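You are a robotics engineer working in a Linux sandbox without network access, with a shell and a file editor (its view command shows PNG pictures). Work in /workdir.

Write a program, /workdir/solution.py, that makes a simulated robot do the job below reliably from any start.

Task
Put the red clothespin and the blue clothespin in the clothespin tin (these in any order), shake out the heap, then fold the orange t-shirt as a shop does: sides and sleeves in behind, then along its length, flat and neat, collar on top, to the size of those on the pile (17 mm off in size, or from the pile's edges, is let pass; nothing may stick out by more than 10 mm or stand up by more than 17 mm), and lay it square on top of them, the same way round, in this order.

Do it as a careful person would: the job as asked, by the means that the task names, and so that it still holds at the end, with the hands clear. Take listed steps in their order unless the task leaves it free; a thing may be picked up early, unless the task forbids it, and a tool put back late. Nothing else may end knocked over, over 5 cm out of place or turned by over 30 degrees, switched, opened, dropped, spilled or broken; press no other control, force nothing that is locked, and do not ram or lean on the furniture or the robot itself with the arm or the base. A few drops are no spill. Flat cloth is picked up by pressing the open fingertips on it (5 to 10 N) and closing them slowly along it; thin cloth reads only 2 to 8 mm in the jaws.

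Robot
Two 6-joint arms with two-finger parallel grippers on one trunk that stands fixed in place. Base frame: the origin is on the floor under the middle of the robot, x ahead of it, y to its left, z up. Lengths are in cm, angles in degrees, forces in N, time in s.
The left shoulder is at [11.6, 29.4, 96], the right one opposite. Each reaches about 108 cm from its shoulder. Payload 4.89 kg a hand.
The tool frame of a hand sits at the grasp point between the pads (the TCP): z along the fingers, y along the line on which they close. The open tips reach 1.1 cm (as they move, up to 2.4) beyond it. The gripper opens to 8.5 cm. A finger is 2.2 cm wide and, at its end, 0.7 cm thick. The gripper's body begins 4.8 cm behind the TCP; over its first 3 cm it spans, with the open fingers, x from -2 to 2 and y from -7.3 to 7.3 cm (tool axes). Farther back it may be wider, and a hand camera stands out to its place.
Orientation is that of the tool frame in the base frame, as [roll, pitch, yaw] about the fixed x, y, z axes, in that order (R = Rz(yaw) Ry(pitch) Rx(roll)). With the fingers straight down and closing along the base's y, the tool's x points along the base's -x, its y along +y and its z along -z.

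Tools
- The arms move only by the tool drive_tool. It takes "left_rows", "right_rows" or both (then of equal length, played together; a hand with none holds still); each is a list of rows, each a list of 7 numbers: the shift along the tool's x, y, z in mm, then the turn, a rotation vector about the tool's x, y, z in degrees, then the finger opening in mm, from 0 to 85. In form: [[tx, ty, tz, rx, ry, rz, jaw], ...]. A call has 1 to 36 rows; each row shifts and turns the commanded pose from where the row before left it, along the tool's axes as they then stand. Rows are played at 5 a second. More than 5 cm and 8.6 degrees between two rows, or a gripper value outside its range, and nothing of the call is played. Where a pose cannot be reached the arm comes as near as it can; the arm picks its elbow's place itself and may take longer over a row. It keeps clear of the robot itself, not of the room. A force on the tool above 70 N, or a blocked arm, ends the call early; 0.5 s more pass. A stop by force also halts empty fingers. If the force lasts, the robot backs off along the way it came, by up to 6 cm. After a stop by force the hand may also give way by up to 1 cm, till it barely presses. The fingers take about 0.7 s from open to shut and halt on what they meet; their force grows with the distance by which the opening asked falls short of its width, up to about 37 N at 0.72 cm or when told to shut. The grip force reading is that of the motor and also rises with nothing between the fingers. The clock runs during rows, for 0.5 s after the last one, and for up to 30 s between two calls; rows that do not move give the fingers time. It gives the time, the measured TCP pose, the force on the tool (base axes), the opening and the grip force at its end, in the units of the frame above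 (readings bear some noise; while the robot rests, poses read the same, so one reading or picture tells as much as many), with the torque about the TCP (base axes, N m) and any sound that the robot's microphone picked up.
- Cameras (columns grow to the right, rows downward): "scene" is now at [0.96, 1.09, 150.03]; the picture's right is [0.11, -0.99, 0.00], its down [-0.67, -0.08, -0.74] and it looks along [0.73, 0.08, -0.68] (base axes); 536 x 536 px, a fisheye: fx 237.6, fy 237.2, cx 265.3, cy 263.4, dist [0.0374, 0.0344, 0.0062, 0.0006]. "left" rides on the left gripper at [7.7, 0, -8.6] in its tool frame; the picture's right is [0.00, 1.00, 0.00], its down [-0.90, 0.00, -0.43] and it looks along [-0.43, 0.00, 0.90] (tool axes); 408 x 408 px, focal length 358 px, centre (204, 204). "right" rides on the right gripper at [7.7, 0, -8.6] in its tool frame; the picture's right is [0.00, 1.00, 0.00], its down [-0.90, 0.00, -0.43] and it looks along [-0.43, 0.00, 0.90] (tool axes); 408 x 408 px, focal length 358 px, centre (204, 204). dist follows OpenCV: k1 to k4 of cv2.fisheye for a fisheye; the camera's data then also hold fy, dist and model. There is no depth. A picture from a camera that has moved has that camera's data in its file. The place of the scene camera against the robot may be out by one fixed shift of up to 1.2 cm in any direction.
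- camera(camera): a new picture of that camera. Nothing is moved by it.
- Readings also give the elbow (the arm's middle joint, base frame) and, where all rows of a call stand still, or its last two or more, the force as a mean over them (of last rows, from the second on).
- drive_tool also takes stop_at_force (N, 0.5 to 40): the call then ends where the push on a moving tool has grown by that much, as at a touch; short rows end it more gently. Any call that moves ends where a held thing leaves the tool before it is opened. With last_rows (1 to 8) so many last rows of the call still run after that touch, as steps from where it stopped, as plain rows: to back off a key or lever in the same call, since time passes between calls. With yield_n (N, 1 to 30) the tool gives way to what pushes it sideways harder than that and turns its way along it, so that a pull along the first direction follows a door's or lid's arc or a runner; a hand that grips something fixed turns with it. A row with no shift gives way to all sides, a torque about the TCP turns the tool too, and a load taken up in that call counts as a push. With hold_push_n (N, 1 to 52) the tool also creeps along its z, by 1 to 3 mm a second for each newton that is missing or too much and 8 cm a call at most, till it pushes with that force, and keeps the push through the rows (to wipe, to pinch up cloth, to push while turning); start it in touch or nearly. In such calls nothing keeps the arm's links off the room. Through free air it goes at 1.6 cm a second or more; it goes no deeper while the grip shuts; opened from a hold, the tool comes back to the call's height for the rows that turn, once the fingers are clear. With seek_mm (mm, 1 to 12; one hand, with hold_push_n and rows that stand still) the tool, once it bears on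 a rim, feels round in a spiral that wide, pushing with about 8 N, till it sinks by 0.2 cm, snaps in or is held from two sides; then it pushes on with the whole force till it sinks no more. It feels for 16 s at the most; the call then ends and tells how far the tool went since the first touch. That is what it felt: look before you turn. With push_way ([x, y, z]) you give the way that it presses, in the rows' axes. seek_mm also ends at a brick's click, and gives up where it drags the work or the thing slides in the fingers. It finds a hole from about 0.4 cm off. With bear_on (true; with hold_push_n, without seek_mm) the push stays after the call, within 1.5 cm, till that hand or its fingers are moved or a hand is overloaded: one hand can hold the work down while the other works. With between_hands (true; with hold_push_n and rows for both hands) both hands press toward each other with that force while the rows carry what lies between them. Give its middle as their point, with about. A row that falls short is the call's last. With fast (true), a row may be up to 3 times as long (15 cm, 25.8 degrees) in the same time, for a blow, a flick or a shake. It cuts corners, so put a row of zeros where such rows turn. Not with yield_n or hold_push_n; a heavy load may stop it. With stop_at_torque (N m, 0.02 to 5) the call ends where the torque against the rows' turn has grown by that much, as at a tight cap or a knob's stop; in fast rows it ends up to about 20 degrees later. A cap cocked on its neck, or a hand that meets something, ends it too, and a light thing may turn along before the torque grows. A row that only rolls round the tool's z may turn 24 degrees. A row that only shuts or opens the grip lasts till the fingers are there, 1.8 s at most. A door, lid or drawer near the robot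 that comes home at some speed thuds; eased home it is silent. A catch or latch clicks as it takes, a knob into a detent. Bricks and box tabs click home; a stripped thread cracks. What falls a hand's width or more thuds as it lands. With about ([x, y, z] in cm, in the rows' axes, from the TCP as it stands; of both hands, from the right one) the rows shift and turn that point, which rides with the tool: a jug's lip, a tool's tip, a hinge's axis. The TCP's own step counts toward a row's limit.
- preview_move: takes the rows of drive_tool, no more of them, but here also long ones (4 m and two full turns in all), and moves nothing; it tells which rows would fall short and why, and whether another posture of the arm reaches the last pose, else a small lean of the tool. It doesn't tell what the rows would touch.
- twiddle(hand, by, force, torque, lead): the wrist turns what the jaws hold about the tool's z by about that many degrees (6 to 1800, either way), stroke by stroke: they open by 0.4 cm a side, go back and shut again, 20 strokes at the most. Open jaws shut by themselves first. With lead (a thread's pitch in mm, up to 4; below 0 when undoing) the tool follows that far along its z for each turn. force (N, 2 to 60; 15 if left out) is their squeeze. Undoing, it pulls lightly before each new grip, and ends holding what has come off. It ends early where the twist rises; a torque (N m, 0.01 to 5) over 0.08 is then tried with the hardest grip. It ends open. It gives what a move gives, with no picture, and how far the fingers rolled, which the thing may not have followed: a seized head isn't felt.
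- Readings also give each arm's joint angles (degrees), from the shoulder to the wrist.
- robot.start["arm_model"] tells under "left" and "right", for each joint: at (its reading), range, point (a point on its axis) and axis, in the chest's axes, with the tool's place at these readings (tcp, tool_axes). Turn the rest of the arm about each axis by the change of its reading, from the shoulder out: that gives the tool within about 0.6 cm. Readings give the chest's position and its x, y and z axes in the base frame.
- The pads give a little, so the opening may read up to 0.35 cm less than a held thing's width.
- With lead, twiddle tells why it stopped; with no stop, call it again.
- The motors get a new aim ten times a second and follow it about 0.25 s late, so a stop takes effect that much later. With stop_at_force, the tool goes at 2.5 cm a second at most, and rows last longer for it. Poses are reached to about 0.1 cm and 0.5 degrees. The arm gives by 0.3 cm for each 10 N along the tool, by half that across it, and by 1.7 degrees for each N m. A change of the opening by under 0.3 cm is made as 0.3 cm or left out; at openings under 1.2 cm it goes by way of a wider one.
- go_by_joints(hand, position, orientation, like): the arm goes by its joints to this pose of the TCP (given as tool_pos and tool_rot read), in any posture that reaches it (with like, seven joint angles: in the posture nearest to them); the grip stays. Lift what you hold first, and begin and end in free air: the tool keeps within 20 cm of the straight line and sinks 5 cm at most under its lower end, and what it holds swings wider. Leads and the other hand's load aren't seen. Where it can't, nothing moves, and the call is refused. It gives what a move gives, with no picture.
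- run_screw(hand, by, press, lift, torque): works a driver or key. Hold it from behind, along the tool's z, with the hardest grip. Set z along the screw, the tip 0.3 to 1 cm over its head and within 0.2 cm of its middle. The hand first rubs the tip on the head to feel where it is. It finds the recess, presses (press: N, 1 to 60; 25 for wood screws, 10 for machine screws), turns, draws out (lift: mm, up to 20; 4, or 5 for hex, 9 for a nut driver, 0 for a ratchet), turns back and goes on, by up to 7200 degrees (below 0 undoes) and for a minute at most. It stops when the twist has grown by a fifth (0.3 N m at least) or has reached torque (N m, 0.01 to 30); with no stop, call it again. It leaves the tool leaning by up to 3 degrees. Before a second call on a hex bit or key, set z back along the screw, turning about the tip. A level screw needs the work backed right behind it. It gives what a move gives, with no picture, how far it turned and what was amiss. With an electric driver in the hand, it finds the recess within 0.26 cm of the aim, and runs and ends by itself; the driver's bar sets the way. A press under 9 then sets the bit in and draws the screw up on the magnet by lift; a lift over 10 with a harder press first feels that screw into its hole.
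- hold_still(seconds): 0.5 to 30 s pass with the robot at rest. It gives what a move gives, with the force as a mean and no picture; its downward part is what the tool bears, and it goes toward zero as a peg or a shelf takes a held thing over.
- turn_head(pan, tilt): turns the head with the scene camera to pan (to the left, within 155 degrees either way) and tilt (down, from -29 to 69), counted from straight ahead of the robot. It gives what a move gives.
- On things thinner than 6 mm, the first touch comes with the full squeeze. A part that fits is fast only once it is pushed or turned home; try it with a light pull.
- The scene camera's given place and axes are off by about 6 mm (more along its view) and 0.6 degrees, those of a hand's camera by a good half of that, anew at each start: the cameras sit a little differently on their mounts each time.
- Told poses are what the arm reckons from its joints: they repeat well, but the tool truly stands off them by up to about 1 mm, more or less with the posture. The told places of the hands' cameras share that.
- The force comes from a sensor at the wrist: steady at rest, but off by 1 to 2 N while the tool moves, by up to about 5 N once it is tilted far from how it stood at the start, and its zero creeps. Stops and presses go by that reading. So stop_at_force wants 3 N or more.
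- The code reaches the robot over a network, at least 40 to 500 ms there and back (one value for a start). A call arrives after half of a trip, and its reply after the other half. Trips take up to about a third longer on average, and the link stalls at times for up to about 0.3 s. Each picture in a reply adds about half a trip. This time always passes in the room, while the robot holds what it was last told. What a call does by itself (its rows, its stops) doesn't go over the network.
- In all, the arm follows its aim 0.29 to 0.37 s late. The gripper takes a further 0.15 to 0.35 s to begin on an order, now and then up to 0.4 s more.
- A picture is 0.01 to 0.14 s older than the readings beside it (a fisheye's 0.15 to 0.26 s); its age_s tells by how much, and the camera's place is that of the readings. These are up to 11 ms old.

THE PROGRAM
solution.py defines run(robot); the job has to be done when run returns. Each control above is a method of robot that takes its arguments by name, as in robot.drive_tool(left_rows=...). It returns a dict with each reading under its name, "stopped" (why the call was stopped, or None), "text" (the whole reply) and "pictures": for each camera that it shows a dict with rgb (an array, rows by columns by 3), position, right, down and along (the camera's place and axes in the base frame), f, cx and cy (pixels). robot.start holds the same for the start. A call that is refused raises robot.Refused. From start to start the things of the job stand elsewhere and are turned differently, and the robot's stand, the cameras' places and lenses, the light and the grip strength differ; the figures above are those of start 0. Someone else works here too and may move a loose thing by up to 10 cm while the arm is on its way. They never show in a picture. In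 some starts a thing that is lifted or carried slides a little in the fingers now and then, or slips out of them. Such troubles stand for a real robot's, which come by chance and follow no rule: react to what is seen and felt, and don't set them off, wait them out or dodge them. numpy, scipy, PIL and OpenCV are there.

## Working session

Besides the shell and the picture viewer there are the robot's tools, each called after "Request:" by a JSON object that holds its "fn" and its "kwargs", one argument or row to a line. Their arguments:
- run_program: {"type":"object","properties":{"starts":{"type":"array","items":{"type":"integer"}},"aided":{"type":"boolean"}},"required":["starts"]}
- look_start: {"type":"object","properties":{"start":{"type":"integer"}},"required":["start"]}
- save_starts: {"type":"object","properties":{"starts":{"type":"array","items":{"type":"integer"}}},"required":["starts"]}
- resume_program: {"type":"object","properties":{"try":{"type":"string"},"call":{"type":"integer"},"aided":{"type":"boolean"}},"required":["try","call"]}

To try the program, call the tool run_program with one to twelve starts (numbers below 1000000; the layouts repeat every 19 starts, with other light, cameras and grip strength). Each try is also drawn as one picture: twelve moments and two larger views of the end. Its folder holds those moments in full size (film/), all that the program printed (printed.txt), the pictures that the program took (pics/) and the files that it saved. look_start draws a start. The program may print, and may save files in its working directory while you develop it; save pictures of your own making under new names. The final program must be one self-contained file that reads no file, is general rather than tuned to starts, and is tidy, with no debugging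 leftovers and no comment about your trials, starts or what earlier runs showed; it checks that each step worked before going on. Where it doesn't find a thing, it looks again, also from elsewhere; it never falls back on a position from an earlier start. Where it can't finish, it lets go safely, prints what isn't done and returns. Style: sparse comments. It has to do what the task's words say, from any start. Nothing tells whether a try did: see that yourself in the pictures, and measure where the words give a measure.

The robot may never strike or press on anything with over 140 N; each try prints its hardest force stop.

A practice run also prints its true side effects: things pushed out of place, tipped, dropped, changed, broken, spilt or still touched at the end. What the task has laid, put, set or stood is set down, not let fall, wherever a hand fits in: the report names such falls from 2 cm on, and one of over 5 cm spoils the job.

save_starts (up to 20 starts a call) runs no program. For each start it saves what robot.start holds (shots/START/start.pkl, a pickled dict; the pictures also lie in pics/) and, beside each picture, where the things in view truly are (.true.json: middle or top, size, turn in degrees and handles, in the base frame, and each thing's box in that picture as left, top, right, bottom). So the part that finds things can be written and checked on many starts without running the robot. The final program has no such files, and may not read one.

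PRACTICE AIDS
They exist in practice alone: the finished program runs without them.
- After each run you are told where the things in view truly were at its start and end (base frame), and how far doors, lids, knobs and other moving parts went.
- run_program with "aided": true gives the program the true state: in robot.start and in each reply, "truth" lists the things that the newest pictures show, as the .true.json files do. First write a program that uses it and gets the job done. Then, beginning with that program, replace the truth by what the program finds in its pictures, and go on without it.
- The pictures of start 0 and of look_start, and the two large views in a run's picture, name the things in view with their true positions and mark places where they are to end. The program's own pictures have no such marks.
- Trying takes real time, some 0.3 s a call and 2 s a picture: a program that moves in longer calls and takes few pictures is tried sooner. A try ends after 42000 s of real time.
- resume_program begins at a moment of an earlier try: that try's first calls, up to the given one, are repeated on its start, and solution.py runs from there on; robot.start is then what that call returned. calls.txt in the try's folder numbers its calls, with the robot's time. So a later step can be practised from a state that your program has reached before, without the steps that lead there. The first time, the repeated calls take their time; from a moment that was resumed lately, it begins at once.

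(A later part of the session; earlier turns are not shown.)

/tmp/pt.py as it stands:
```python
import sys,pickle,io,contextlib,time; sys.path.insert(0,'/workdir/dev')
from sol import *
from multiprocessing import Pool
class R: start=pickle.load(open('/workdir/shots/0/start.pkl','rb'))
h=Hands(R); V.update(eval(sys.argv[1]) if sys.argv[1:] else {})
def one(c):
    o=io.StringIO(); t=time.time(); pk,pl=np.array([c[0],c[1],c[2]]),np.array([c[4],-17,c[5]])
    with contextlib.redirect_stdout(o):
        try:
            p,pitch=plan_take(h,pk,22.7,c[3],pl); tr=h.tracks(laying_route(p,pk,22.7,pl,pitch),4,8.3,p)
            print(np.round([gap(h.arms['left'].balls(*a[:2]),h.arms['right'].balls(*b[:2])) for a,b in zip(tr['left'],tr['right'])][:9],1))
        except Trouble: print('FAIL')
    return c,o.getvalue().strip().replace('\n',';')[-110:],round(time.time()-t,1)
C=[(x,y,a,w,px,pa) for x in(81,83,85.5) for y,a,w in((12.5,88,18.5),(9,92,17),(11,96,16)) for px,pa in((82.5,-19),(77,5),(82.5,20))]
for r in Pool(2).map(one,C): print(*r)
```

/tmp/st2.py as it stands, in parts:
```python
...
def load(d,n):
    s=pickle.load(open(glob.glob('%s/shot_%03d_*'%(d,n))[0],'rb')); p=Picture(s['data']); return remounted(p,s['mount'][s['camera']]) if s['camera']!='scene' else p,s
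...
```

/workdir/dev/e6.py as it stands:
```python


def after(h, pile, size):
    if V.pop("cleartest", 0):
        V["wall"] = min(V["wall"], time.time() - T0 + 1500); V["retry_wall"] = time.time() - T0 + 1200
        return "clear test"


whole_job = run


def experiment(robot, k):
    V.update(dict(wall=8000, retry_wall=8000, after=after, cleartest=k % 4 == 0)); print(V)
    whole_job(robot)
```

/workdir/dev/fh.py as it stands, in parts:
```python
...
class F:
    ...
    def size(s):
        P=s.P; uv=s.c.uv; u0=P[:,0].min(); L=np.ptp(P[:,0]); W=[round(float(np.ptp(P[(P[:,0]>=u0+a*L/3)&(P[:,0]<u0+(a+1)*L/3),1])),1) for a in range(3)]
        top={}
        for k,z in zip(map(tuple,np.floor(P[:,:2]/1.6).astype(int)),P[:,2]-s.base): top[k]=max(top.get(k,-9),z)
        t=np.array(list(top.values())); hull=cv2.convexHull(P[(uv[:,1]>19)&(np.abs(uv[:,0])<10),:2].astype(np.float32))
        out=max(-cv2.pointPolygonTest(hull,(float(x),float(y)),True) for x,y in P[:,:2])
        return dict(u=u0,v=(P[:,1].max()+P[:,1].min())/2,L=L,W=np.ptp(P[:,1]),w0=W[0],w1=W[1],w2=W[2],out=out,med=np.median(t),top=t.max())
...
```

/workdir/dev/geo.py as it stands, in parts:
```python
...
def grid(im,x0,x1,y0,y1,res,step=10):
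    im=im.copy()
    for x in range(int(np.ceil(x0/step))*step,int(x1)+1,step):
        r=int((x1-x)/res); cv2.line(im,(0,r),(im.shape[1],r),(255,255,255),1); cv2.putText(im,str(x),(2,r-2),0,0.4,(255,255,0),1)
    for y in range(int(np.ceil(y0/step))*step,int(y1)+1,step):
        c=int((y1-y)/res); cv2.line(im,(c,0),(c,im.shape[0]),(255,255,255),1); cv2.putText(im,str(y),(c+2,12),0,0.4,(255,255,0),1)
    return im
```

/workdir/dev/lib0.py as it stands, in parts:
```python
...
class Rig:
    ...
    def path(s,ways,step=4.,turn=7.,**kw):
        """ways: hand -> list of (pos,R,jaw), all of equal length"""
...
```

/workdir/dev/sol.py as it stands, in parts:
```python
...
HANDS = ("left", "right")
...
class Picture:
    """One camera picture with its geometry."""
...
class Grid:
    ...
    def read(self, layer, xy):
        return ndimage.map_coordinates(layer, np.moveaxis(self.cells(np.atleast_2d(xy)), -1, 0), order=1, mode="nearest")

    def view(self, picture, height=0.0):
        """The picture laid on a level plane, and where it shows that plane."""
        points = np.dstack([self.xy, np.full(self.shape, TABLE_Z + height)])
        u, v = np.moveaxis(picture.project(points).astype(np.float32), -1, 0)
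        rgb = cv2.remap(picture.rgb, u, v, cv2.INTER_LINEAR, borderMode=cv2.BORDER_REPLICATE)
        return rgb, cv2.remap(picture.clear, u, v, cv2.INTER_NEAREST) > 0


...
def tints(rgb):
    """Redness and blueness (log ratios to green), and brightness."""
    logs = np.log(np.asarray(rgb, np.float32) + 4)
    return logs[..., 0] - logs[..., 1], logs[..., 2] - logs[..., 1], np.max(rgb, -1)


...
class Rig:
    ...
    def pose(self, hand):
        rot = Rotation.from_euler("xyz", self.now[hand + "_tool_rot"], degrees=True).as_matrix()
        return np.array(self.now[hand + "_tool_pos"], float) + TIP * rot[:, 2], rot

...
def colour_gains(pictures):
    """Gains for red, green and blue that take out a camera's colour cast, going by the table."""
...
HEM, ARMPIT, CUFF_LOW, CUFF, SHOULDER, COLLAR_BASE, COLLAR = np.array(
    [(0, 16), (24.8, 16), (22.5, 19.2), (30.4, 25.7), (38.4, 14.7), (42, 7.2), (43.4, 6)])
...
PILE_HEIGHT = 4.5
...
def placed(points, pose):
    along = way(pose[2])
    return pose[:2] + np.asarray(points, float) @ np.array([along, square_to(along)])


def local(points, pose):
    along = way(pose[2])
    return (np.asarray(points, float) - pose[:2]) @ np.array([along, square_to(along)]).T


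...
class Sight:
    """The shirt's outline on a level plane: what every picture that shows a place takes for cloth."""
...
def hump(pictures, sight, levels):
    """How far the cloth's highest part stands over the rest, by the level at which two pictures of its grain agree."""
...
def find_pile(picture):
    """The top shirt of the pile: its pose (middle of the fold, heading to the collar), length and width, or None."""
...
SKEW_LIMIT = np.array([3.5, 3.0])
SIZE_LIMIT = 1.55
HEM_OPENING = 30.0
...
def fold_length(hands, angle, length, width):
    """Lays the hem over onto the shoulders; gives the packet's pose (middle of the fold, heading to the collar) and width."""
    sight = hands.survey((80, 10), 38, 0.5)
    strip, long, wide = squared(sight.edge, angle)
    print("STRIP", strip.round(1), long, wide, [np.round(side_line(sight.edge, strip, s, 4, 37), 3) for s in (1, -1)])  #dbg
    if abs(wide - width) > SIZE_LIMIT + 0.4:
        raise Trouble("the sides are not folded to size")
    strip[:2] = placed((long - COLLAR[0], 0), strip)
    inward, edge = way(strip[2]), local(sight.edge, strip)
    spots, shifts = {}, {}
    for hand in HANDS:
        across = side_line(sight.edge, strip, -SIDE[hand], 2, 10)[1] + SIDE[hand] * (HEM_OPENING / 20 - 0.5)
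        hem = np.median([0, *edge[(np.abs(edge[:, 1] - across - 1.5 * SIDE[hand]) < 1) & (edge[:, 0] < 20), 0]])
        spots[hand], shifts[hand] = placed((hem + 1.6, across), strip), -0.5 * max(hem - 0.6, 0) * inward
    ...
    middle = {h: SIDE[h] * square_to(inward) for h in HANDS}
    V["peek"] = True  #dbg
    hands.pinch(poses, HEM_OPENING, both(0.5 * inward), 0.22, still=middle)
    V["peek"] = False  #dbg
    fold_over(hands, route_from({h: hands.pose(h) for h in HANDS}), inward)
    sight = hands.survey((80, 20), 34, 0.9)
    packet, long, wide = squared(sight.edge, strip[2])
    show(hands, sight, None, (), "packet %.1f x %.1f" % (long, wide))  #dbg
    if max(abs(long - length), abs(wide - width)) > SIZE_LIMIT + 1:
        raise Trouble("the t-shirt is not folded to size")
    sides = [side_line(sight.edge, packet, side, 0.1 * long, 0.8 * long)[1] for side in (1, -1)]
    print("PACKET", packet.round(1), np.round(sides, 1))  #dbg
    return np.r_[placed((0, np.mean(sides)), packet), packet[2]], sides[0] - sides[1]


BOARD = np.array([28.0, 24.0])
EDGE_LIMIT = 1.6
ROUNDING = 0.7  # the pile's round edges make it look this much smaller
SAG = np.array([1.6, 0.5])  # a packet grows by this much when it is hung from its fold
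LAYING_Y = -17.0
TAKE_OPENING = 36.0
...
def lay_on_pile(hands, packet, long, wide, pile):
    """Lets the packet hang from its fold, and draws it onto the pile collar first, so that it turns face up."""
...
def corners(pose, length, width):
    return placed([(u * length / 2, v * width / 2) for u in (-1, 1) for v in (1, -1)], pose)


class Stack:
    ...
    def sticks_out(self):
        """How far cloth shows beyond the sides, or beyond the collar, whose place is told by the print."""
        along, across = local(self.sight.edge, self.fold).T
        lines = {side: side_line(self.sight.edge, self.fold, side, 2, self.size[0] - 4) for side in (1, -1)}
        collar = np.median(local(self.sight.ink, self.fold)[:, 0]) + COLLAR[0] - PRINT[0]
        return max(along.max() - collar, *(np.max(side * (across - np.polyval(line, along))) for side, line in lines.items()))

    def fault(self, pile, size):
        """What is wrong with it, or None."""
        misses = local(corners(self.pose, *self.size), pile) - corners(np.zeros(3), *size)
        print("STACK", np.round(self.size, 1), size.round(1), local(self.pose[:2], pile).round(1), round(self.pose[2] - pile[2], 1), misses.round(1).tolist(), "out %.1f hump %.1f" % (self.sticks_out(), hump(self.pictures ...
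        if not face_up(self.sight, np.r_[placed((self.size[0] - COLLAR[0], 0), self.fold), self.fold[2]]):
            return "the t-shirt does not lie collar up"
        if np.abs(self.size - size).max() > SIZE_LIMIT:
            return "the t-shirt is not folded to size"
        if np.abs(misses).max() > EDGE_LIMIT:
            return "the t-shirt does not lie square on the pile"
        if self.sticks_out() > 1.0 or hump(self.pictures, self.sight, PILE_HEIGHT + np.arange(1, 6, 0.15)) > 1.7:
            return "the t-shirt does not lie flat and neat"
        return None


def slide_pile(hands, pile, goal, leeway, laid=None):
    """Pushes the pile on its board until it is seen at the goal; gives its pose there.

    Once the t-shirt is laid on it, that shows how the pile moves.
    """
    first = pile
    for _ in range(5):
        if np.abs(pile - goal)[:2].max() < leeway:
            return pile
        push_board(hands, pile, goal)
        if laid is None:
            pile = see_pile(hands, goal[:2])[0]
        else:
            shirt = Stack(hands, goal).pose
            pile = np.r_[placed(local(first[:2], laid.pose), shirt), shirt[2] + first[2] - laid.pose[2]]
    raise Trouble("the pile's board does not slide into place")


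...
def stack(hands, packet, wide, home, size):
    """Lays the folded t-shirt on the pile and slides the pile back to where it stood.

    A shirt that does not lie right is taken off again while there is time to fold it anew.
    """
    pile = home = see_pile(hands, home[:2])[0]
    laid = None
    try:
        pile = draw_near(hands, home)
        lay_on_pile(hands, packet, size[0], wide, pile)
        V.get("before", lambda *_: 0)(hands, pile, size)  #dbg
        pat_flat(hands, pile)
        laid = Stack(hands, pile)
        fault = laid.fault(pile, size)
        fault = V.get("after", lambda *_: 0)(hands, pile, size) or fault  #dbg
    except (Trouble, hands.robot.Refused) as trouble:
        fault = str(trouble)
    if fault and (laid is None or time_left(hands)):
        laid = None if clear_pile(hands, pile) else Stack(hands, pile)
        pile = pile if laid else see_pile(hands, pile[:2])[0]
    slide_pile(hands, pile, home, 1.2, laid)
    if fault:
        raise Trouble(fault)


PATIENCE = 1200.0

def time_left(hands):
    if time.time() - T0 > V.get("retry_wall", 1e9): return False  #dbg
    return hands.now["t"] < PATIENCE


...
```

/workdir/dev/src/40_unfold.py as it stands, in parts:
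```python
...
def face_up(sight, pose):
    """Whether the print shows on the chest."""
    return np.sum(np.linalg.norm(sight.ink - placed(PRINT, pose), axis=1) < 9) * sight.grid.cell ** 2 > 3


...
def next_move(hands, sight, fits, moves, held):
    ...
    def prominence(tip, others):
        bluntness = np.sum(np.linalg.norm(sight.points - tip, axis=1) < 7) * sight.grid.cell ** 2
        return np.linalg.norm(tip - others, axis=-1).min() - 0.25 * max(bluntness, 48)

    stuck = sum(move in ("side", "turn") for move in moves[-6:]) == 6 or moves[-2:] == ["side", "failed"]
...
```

```bash
cd /workdir/dev; python3 - <<'EOF'
def sub(f,a,b):
    s=open(f).read(); assert s.count(a)==1,(f,a,s.count(a)); open(f,'w').write(s.replace(a,b))
f='src/40_unfold.py'
sub(f,'''        return np.linalg.norm(tip - others, axis=-1).min() - 0.25 * max(bluntness, 48)
''','''        distances = np.linalg.norm(tip - others, axis=-1)
        return distances.mean() * (distances.min() > 10) - 0.25 * max(bluntness, 48)
''')
f='src/60_stack.py'
s=open(f).read(); i=s.index('    def fault('); j=s.index('def slide_pile')
s=s[:i]+'''    def fault(self, pile, size, leeway):
        """What is wrong with it, or None; `leeway` is the share of the task's limits that it may use up."""
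        misses = local(corners(self.pose, *self.size), pile) - corners(np.zeros(3), *size)
        stands_up = hump(self.pictures, self.sight, PILE_HEIGHT + np.arange(1, 6, 0.15))
        print("STACK", np.round(self.size, 1), size.round(1), local(self.pose[:2], pile).round(1), round(self.pose[2] - pile[2], 1), misses.round(1).tolist(), "out %.1f hump %.1f" % (self.sticks_out(), stands_up), self.truth)  #dbg
        if not face_up(self.sight, np.r_[placed((self.size[0] - COLLAR[0], 0), self.fold), self.fold[2]]):
            return "the t-shirt does not lie collar up"
        if np.abs(self.size - size).max() > leeway * SIZE_LIMIT:
            return "the t-shirt is not folded to size"
        if np.abs(misses).max() > leeway * EDGE_LIMIT:
            return "the t-shirt does not lie square on the pile"
        if self.sticks_out() > leeway * OUT_LIMIT or stands_up > leeway * UP_LIMIT:
            return "the t-shirt does not lie flat and neat"
        return None


'''+s[j:]
open(f,'w').write(s)
sub(f,'EDGE_LIMIT = 1.6\n','EDGE_LIMIT, OUT_LIMIT, UP_LIMIT = 1.7, 1.0, 1.7\n')
sub(f,'laid.fault(pile, size)','laid.fault(pile, size, 0.85 if time_left(hands, 400) else 1)')
f='src/50_fold.py'
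sub(f,'SIZE_LIMIT = 1.55','SIZE_LIMIT = 1.7')
sub(f,'> SIZE_LIMIT + 0.4','> SIZE_LIMIT + 0.2')
sub(f,'> SIZE_LIMIT + 1:','> SIZE_LIMIT + 0.8:')
f='src/70_run.py'
sub(f,'def time_left(hands):','def time_left(hands, spare=0):')
sub(f,'hands.now["t"] < PATIENCE','hands.now["t"] < PATIENCE - spare')
EOF
cd ..; python3 dev/build.py dev/sol.py; python3 /tmp/ev3.py | cut -c1-42 | paste - - ; cat > /tmp/wb.py <<'EOF'
import sys,os; sys.path.insert(0,'/tmp'); from ang import *
import sol
out=[]
for d in sorted(os.listdir('/workdir/runs')):
    if d[:3] not in('010','011','012'): continue
    log=open(f'/workdir/runs/{d}/log.txt').read()
    g={c:colour_gains([pic(d,n+i) for n in(0,2,4,6)]) for i,c in enumerate(HANDS)}
    sc=sorted(glob.glob(f'/workdir/runs/{d}/shot_*scene.pkl'))
    ms=[int(m[1]) for m in re.finditer(r'shot (\d+) right[^\n]*\nPILE',log)] or [24]
    r=[]
    for n in ms[:3]:
        p=pic(d,n); p.rgb=(p.rgb*g['right']).astype(np.float32); f=find_pile(p); T=p.truth['folded blue t-shirt']; r.append([f[1],f[2],*local(placed((f[1]/2,0),f[0]),np.r_[T['centre'][:2],T['yaw']+90]),f[0][2]-T['yaw']-90])
    out+=r
    if d[-2:] in('47','25','38','54'): print(d,{c:v.round(2) for c,v in g.items()},np.round(r,1).tolist())
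print(np.mean(out,0).round(2),np.std(out,0).round(2))
for k in range(0,20,2):
    s=pickle.load(open(f'/workdir/shots/{k}/start.pkl','rb')); p=Picture(s['pictures']['scene']); g=colour_gains([p]); p=Picture(s['pictures']['scene'],g); S=Sight([p]); rgb=S.grid.view(p,.3)[0][S.depth>2]; r,b,_=tints(rgb); print(k,g.round(2),round(S.area),np.median(r).round(2),np.median(b).round(2))
EOF
python3 /tmp/wb.py
```

```text
0810:9 s44 False spread ['hA2', 'cA2'] [[6	0810:14 s46 False spread ['cB2', 'cA4'] [[
0811:13 s48 False spread ['hA8', 'cB2'] [[	086:11 s45 False spread ['cA2', 'hA0'] [[7
086:14 s40 False spread ['nk2', 'cB2'] [[6	087:9 s47 False spread ['nk8', 'cB8'] [[61
088:16 s36 False spread ['cB1', 'hA4'] [[6	089:9 s45 False spread ['cB1', 'cA4'] [[81
0914:68 s45 False spread ['cB3', 'cA2'] [[	0915:41 s44 False spread ['nk3', 'cA0'] [[
0915:43 s35 False spread ['cB2', 'cA0'] [[	0916:30 s49 False spread ['cB2', 'cA5'] [[
0916:32 s39 False spread ['hA3', 'cA2'] [[	0916:36 s46 False spread ['nk9', 'cB1'] [[
0916:38 s36 True side ['cA1', 'hB3'] [[63.	1021:30 s38 False spread ['hA5', 'cA3'] [[
1021:32 s43 False spread ['hA11', 'cB2'] [	1021:34 s39 False spread ['hA1', 'cA1'] [[
1022:30 s49 False spread ['cB2', 'cA2'] [[	1025:30 s43 False spread ['hA1', 'cB1'] [[
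1026:30 s46 True side ['cB2', 'hA2'] [[84.	1131:34 s41 False spread ['hA5', 'cB2'] [[
1131:36 s40 True spread ['hA3', 'cA1'] [[6	1131:40 s43 False spread ['cA2', 'cB2'] [[
1131:42 s50 False spread ['cA2', 'hB2'] [[	1135:30 s45 True spread ['hA3', 'cA2'] [[6
1135:36 s50 False spread ['cA6', 'cB2'] [[	1135:38 s42 False spread ['cA5', 'hA2'] [[
1139:34 s43 False spread ['hB8', 'nk9'] [[	1141:30 s43 False spread ['cB2', 'cA2'] [[
1142:30 s42 True side ['cA1', 'hB2'] [[84.	1243:30 s42 False spread ['hA7', 'cB2'] [[
1244:32 s41 True spread ['nk1', 'hA8'] [[6	1244:34 s37 False spread ['nk1', 'hB10'] [
1244:36 s46 False spread ['nk1', 'hA12'] [	1246:30 s44 True spread ['cB2', 'cA8'] [[8
1246:32 s39 True side ['cB7', 'cA1'] [[63.	1249:30 s44 False spread ['cB2', 'nk9'] [[
1249:32 s31 False spread ['hA2', 'nk10'] [	1249:34 s42 False spread ['cB3', 'cA2'] [[
1253:30 s45 False spread ['cB6', 'cA1'] [[	
010_start25 {'left': array([0.95, 1.  , 1.03]), 'right': array([0.95, 1.  , 1.04])} [[21.9, 18.1, -0.1, -0.0, 1.4], [21.9, 18.1, -0.1, -0.0, 1.3], [22.0, 18.1, -0.1, -0.0, 0.5]]
011_start38 {'left': array([1.07, 1.  , 1.06]), 'right': array([1.14, 1.  , 0.96])} [[21.9, 18.2, -0.1, 0.2, 1.0], [22.0, 18.1, -0.0, 0.1, 1.6], [22.0, 18.1, -0.0, 0.1, 0.9]]
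012_start47 {'left': array([0.98, 1.  , 1.08]), 'right': array([0.84, 1.  , 1.09])} [[22.0, 18.1, -0.0, -0.2, 1.3]]
012_start54 {'left': array([0.99, 1.  , 1.14]), 'right': array([0.98, 1.  , 1.01])} [[22.0, 18.2, -0.2, 0.1, 1.3], [22.0, 18.2, -0.2, 0.1, 1.4], [22.0, 18.3, -0.2, 0.2, 1.1]]
[21.92 18.13 -0.13  0.03  1.08] [0.08 0.07 0.07 0.12 0.62]
0 [1.   1.   0.99] 281 0.43 -0.51
2 [0.95 1.   1.05] 304 0.43 -0.53
4 [1.09 1.   0.95] 270 0.45 -0.54
6 [0.98 1.   0.98] 276 0.43 -0.52
8 [0.99 1.   1.01] 330 0.44 -0.55
10 [1.01 1.   1.03] 292 0.42 -0.51
12 [0.94 1.   1.07] 328 0.47 -0.54
14 [1.   1.   0.98] 309 0.44 -0.54
16 [0.98 1.   0.98] 268 0.44 -0.55
18 [1.01 1.   1.04] 319 0.45 -0.56
```

```bash
cd /workdir/dev; python3 - <<'EOF'
def sub(f,a,b):
    s=open(f).read(); assert s.count(a)==1,(f,a,s.count(a)); open(f,'w').write(s.replace(a,b))
f='src/60_stack.py'
sub(f,'ROUNDING = 0.7 ','ROUNDING = np.array([0.95, 0.75]) ')
sub(f,'SAG = np.array([1.6, 0.5])  # a packet grows by this much when it is hung from its fold\n','SAG = np.array([1.95, 0.5])  # a packet grows by this much when it is hung from its fold\nTRAIL = 2.2  # a hanging packet turns this many degrees less than the hands\n')
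sub(f,'lay_on_pile(hands, packet, size[0], wide, pile)','lay_on_pile(hands, packet, size[0], wide, pile - (0, 0, TRAIL))')
EOF
cd ..; python3 dev/build.py dev/sol.py; sed 's/(82.5,-19),(77,5),(82.5,20)/(83.5,-23),(77,-15),(83.5,18)/' /tmp/pt.py > /tmp/pt2.py; python3 /tmp/pt2.py | cut -c1-70; cd runs; for d in 011_* 012_*; do grep -B12 "SIGHT.*fold -1" $d/log.txt | grep "shot" | tail -1 | sed -E 's/.*\], ([0-9.]+), ([0-9.]+)\)/\1/' | tr '\n' ' '; done; ls 012_start46/pics | head -5; cat 012_start46/pics/$(ls 012_start46/pics | grep json | head -1) | head -c 700; head -8 012_start46/calls.txt
```

```text
(81, 12.5, 88, 18.5, 83.5, -23) TAKE 0 34 -9 52 5.65;[3.1 5.3 7.5 8.3 
(81, 12.5, 88, 18.5, 77, -15) TAKE 0 34 -9 52 5.65;[3.1 5.3 7.5 8.3 8.
(81, 12.5, 88, 18.5, 83.5, 18) TAKE 0 34 -9 52 5.65;[3.1 5.3 7.5 8.3 8
(81, 9, 92, 17, 83.5, -23) TAKE 0 34 -6 52 4.9;[2.9 5.5 6.6 6.8 5.1 7.
(81, 9, 92, 17, 77, -15) TAKE 0 34 -6 52 4.9;[2.9 5.5 6.6 6.8 5.1 6.9 
(81, 9, 92, 17, 83.5, 18) TAKE 0 34 -6 52 4.9;[2.9 5.5 6.6 6.8 5.1 6.8
(81, 11, 96, 16, 83.5, -23) TAKE 0 38 -3 52 4.4;[3.8 5.3 5.6 5.8 6.1 6
(81, 11, 96, 16, 77, -15) TAKE 0 38 -3 52 4.4;[3.8 5.3 5.6 5.8 6.1 6. 
(81, 11, 96, 16, 83.5, 18) TAKE 0 38 -3 52 4.4;[3.8 5.3 5.6 5.8 6.1 5.
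(83, 12.5, 88, 18.5, 83.5, -23) TAKE 0 34 -9 52 5.65;[3.1 5.3 7.6 8.3 
(83, 12.5, 88, 18.5, 77, -15) TAKE 0 34 -9 52 5.65;[3.1 5.3 7.6 8.3 7.
(83, 12.5, 88, 18.5, 83.5, 18) TAKE 0 34 -9 52 5.65;[3.1 5.3 7.6 8.3 7
(83, 9, 92, 17, 83.5, -23) TAKE 6 34 -3 52 4.9;[3.6 5.5 6.3 6.5 6.7 6.
(83, 9, 92, 17, 77, -15) TAKE 6 34 -3 52 4.9;[3.6 5.5 6.3 6.5 6.7 6.1 
(83, 9, 92, 17, 83.5, 18) TAKE 6 34 -3 52 4.9;[3.6 5.5 6.3 6.5 6.7 6.1
(83, 11, 96, 16, 83.5, -23) TAKE 0 38 -3 52 4.4;[3.7 5.2 5.4 5.7 5.9 6
(83, 11, 96, 16, 77, -15) TAKE 0 38 -3 52 4.4;[3.7 5.2 5.4 5.7 5.9 6. 
(83, 11, 96, 16, 83.5, 18) TAKE 0 38 -3 52 4.4;[3.7 5.2 5.4 5.7 5.9 6.
(85.5, 12.5, 88, 18.5, 83.5, -23) TAKE 6 34 -9 52 5.65;[3.4 5.5 7.6 8.
(85.5, 12.5, 88, 18.5, 77, -15) TAKE 6 34 -9 52 5.65;[3.4 5.5 7.6 8.3 
(85.5, 12.5, 88, 18.5, 83.5, 18) TAKE 6 34 -9 52 5.65;[3.4 5.5 7.6 8.3
(85.5, 9, 92, 17, 83.5, -23) TAKE 6 34 -6 52 4.9;[3.3 5.2 6.4 6.7 6.9 
(85.5, 9, 92, 17, 77, -15) TAKE 6 34 -6 52 4.9;[3.3 5.2 6.4 6.7 6.9 7.
(85.5, 9, 92, 17, 83.5, 18) TAKE 6 34 -6 52 4.9;[3.3 5.2 6.4 6.7 6.9 7
(85.5, 11, 96, 16, 83.5, -23) TAKE 0 38 -6 52 4.4;[3.4 5.4 5.6 5.8 6. 
(85.5, 11, 96, 16, 77, -15) TAKE 0 38 -6 52 4.4;[3.4 5.4 5.6 5.8 6.  6
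(85.5, 11, 96, 16, 83.5, 18) TAKE 0 38 -6 52 4.4;[3.4 5.4 5.6 5.8 6.  
0.95 0.93 0.94 0.87 0.95 0.97 0.91 0.97 0.94 0.94 0.94 0.92 0.88 0.92 0.95 000_left.json
000_left.png
000_right.json
000_right.png
000_scene.json
{"position": [46.35, 38.14, 112.4], "right": [0.0015, 1.0, 0.0007], "down": [0.9024, -0.0017, 0.4308], "along": [0.4308, 0.0, -0.9024], "f": 358.2, "cx": 204.0, "cy": 204.0, "age_s": 0.021}1 2.0 s drive_tool
2 2.3 s camera
3 2.6 s camera
4 5.8 s drive_tool
5 6.0 s camera
6 6.5 s camera
7 11.4 s drive_tool
8 11.7 s camera
```

```bash
cd /workdir/dev; ls; wc -l src/*; cat build.py; cat e7.py; cat devmain.py
```

```text
build.py
cloth.py
devmain.py
e1.py
e2.py
e3.py
e4.py
e5.py
e6.py
e7.py
e8.py
fh.py
free.py
geo.py
jit.py
kin.py
lib0.py
mock.py
mounts.pkl
moves.py
old_fold.py
old_handle.py
piles.pkl
rows.py
sheet.py
sheet2.py
sim.py
sol.py
src
src_008
src_009
src_010
src_011
src_012
t2.py
t_pins.py
util.py
world.py
  410 src/00_core.py
   66 src/05_calib.py
  157 src/10_pins.py
  174 src/20_sight.py
  212 src/30_hands.py
  355 src/40_unfold.py
  145 src/50_fold.py
  252 src/60_stack.py
   37 src/70_run.py
 1808 total
import sys,glob,pickle,re
# usage: build.py out main.py [rel]
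out=sys.argv[1]; files=sorted(glob.glob('/workdir/dev/src/[0-8]*.py'))+[a for a in sys.argv[2:] if a.endswith('.py')]
rel='rel' in sys.argv
s=''.join(open(f).read() for f in files)
if rel:
    s=''.join(l.replace('#rel ','') for l in s.splitlines(True) if not l.rstrip().endswith('#dbg'))
    s=re.sub(r'\n{4,}','\n\n\n',s); s=re.sub(r'\n\n\n(    )',r'\n\n\1',s)
else:
    s+='\nDEV_MODEL='+repr(pickle.load(open('/workdir/shots/0/start.pkl','rb'))['arm_model'])+'\n'
open(out,'w').write(s.rstrip()+'\n'); compile(s,out,'exec')
import os
exec(open('/workdir/dev/e6.py').read())
def experiment(robot, k):
    V.update(dict(wall=9999, after=after, cleartest=k % 4 == 2)); V.update(eval(os.environ.get('VV','{}')))
    globals().update(PATIENCE=50 if k % 4 != 2 else 330, LAST_FOLD=400, SIZE_LIMIT=6, EDGE_LIMIT=6, SKEW_LIMIT=6)
    if k % 2: globals()['lies_flat'] = lambda *a: True
    else:
        real = shake_out
        def quick(h):
            globals()['shake_out'] = real
            s = h.survey(); return smooth_out(h, s, s.fits()[0][1])
        globals()['shake_out'] = quick
    whole_job(robot)
    return robot.pile

import sys, traceback
STARTS=[[51.56, 47.58, 108.7], [48.02, 35.55, 104.77], [46.96, 37.92, 108.81], [49.77, 42.37, 105.94], [44.55, 42.95, 105.82], [50.48, 53.3, 101.81], [60.03, 42.79, 105.07], [62.37, 47.93, 101.67], [62.48, 46.49, 103.58], [46.52, 39.58, 101.62], [54.48, 51.62, 110.63], [52.68, 53.24, 102.97], [57.72, 45.57, 107.72], [50.66, 42.48, 109.15], [60.19, 44.39, 104.46], [60.28, 47.09, 107.26], [51.66, 47.24, 103.86], [49.25, 50.39, 108.47], [44.63, 44.69, 105.59]]
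def run(robot):
    real=sys.stdout; sys.stdout=open('log.txt','w',buffering=1)
    k=int(np.argmin(np.linalg.norm(np.array(STARTS)-robot.start['left_tool_pos'],axis=1)))
    try:
        experiment(robot,k)
    except BaseException as e:
        traceback.print_exc(file=sys.stdout); print('EXC',repr(e)[:150],file=real)
    finally:
        sys.stdout.flush(); sys.stdout=real
```

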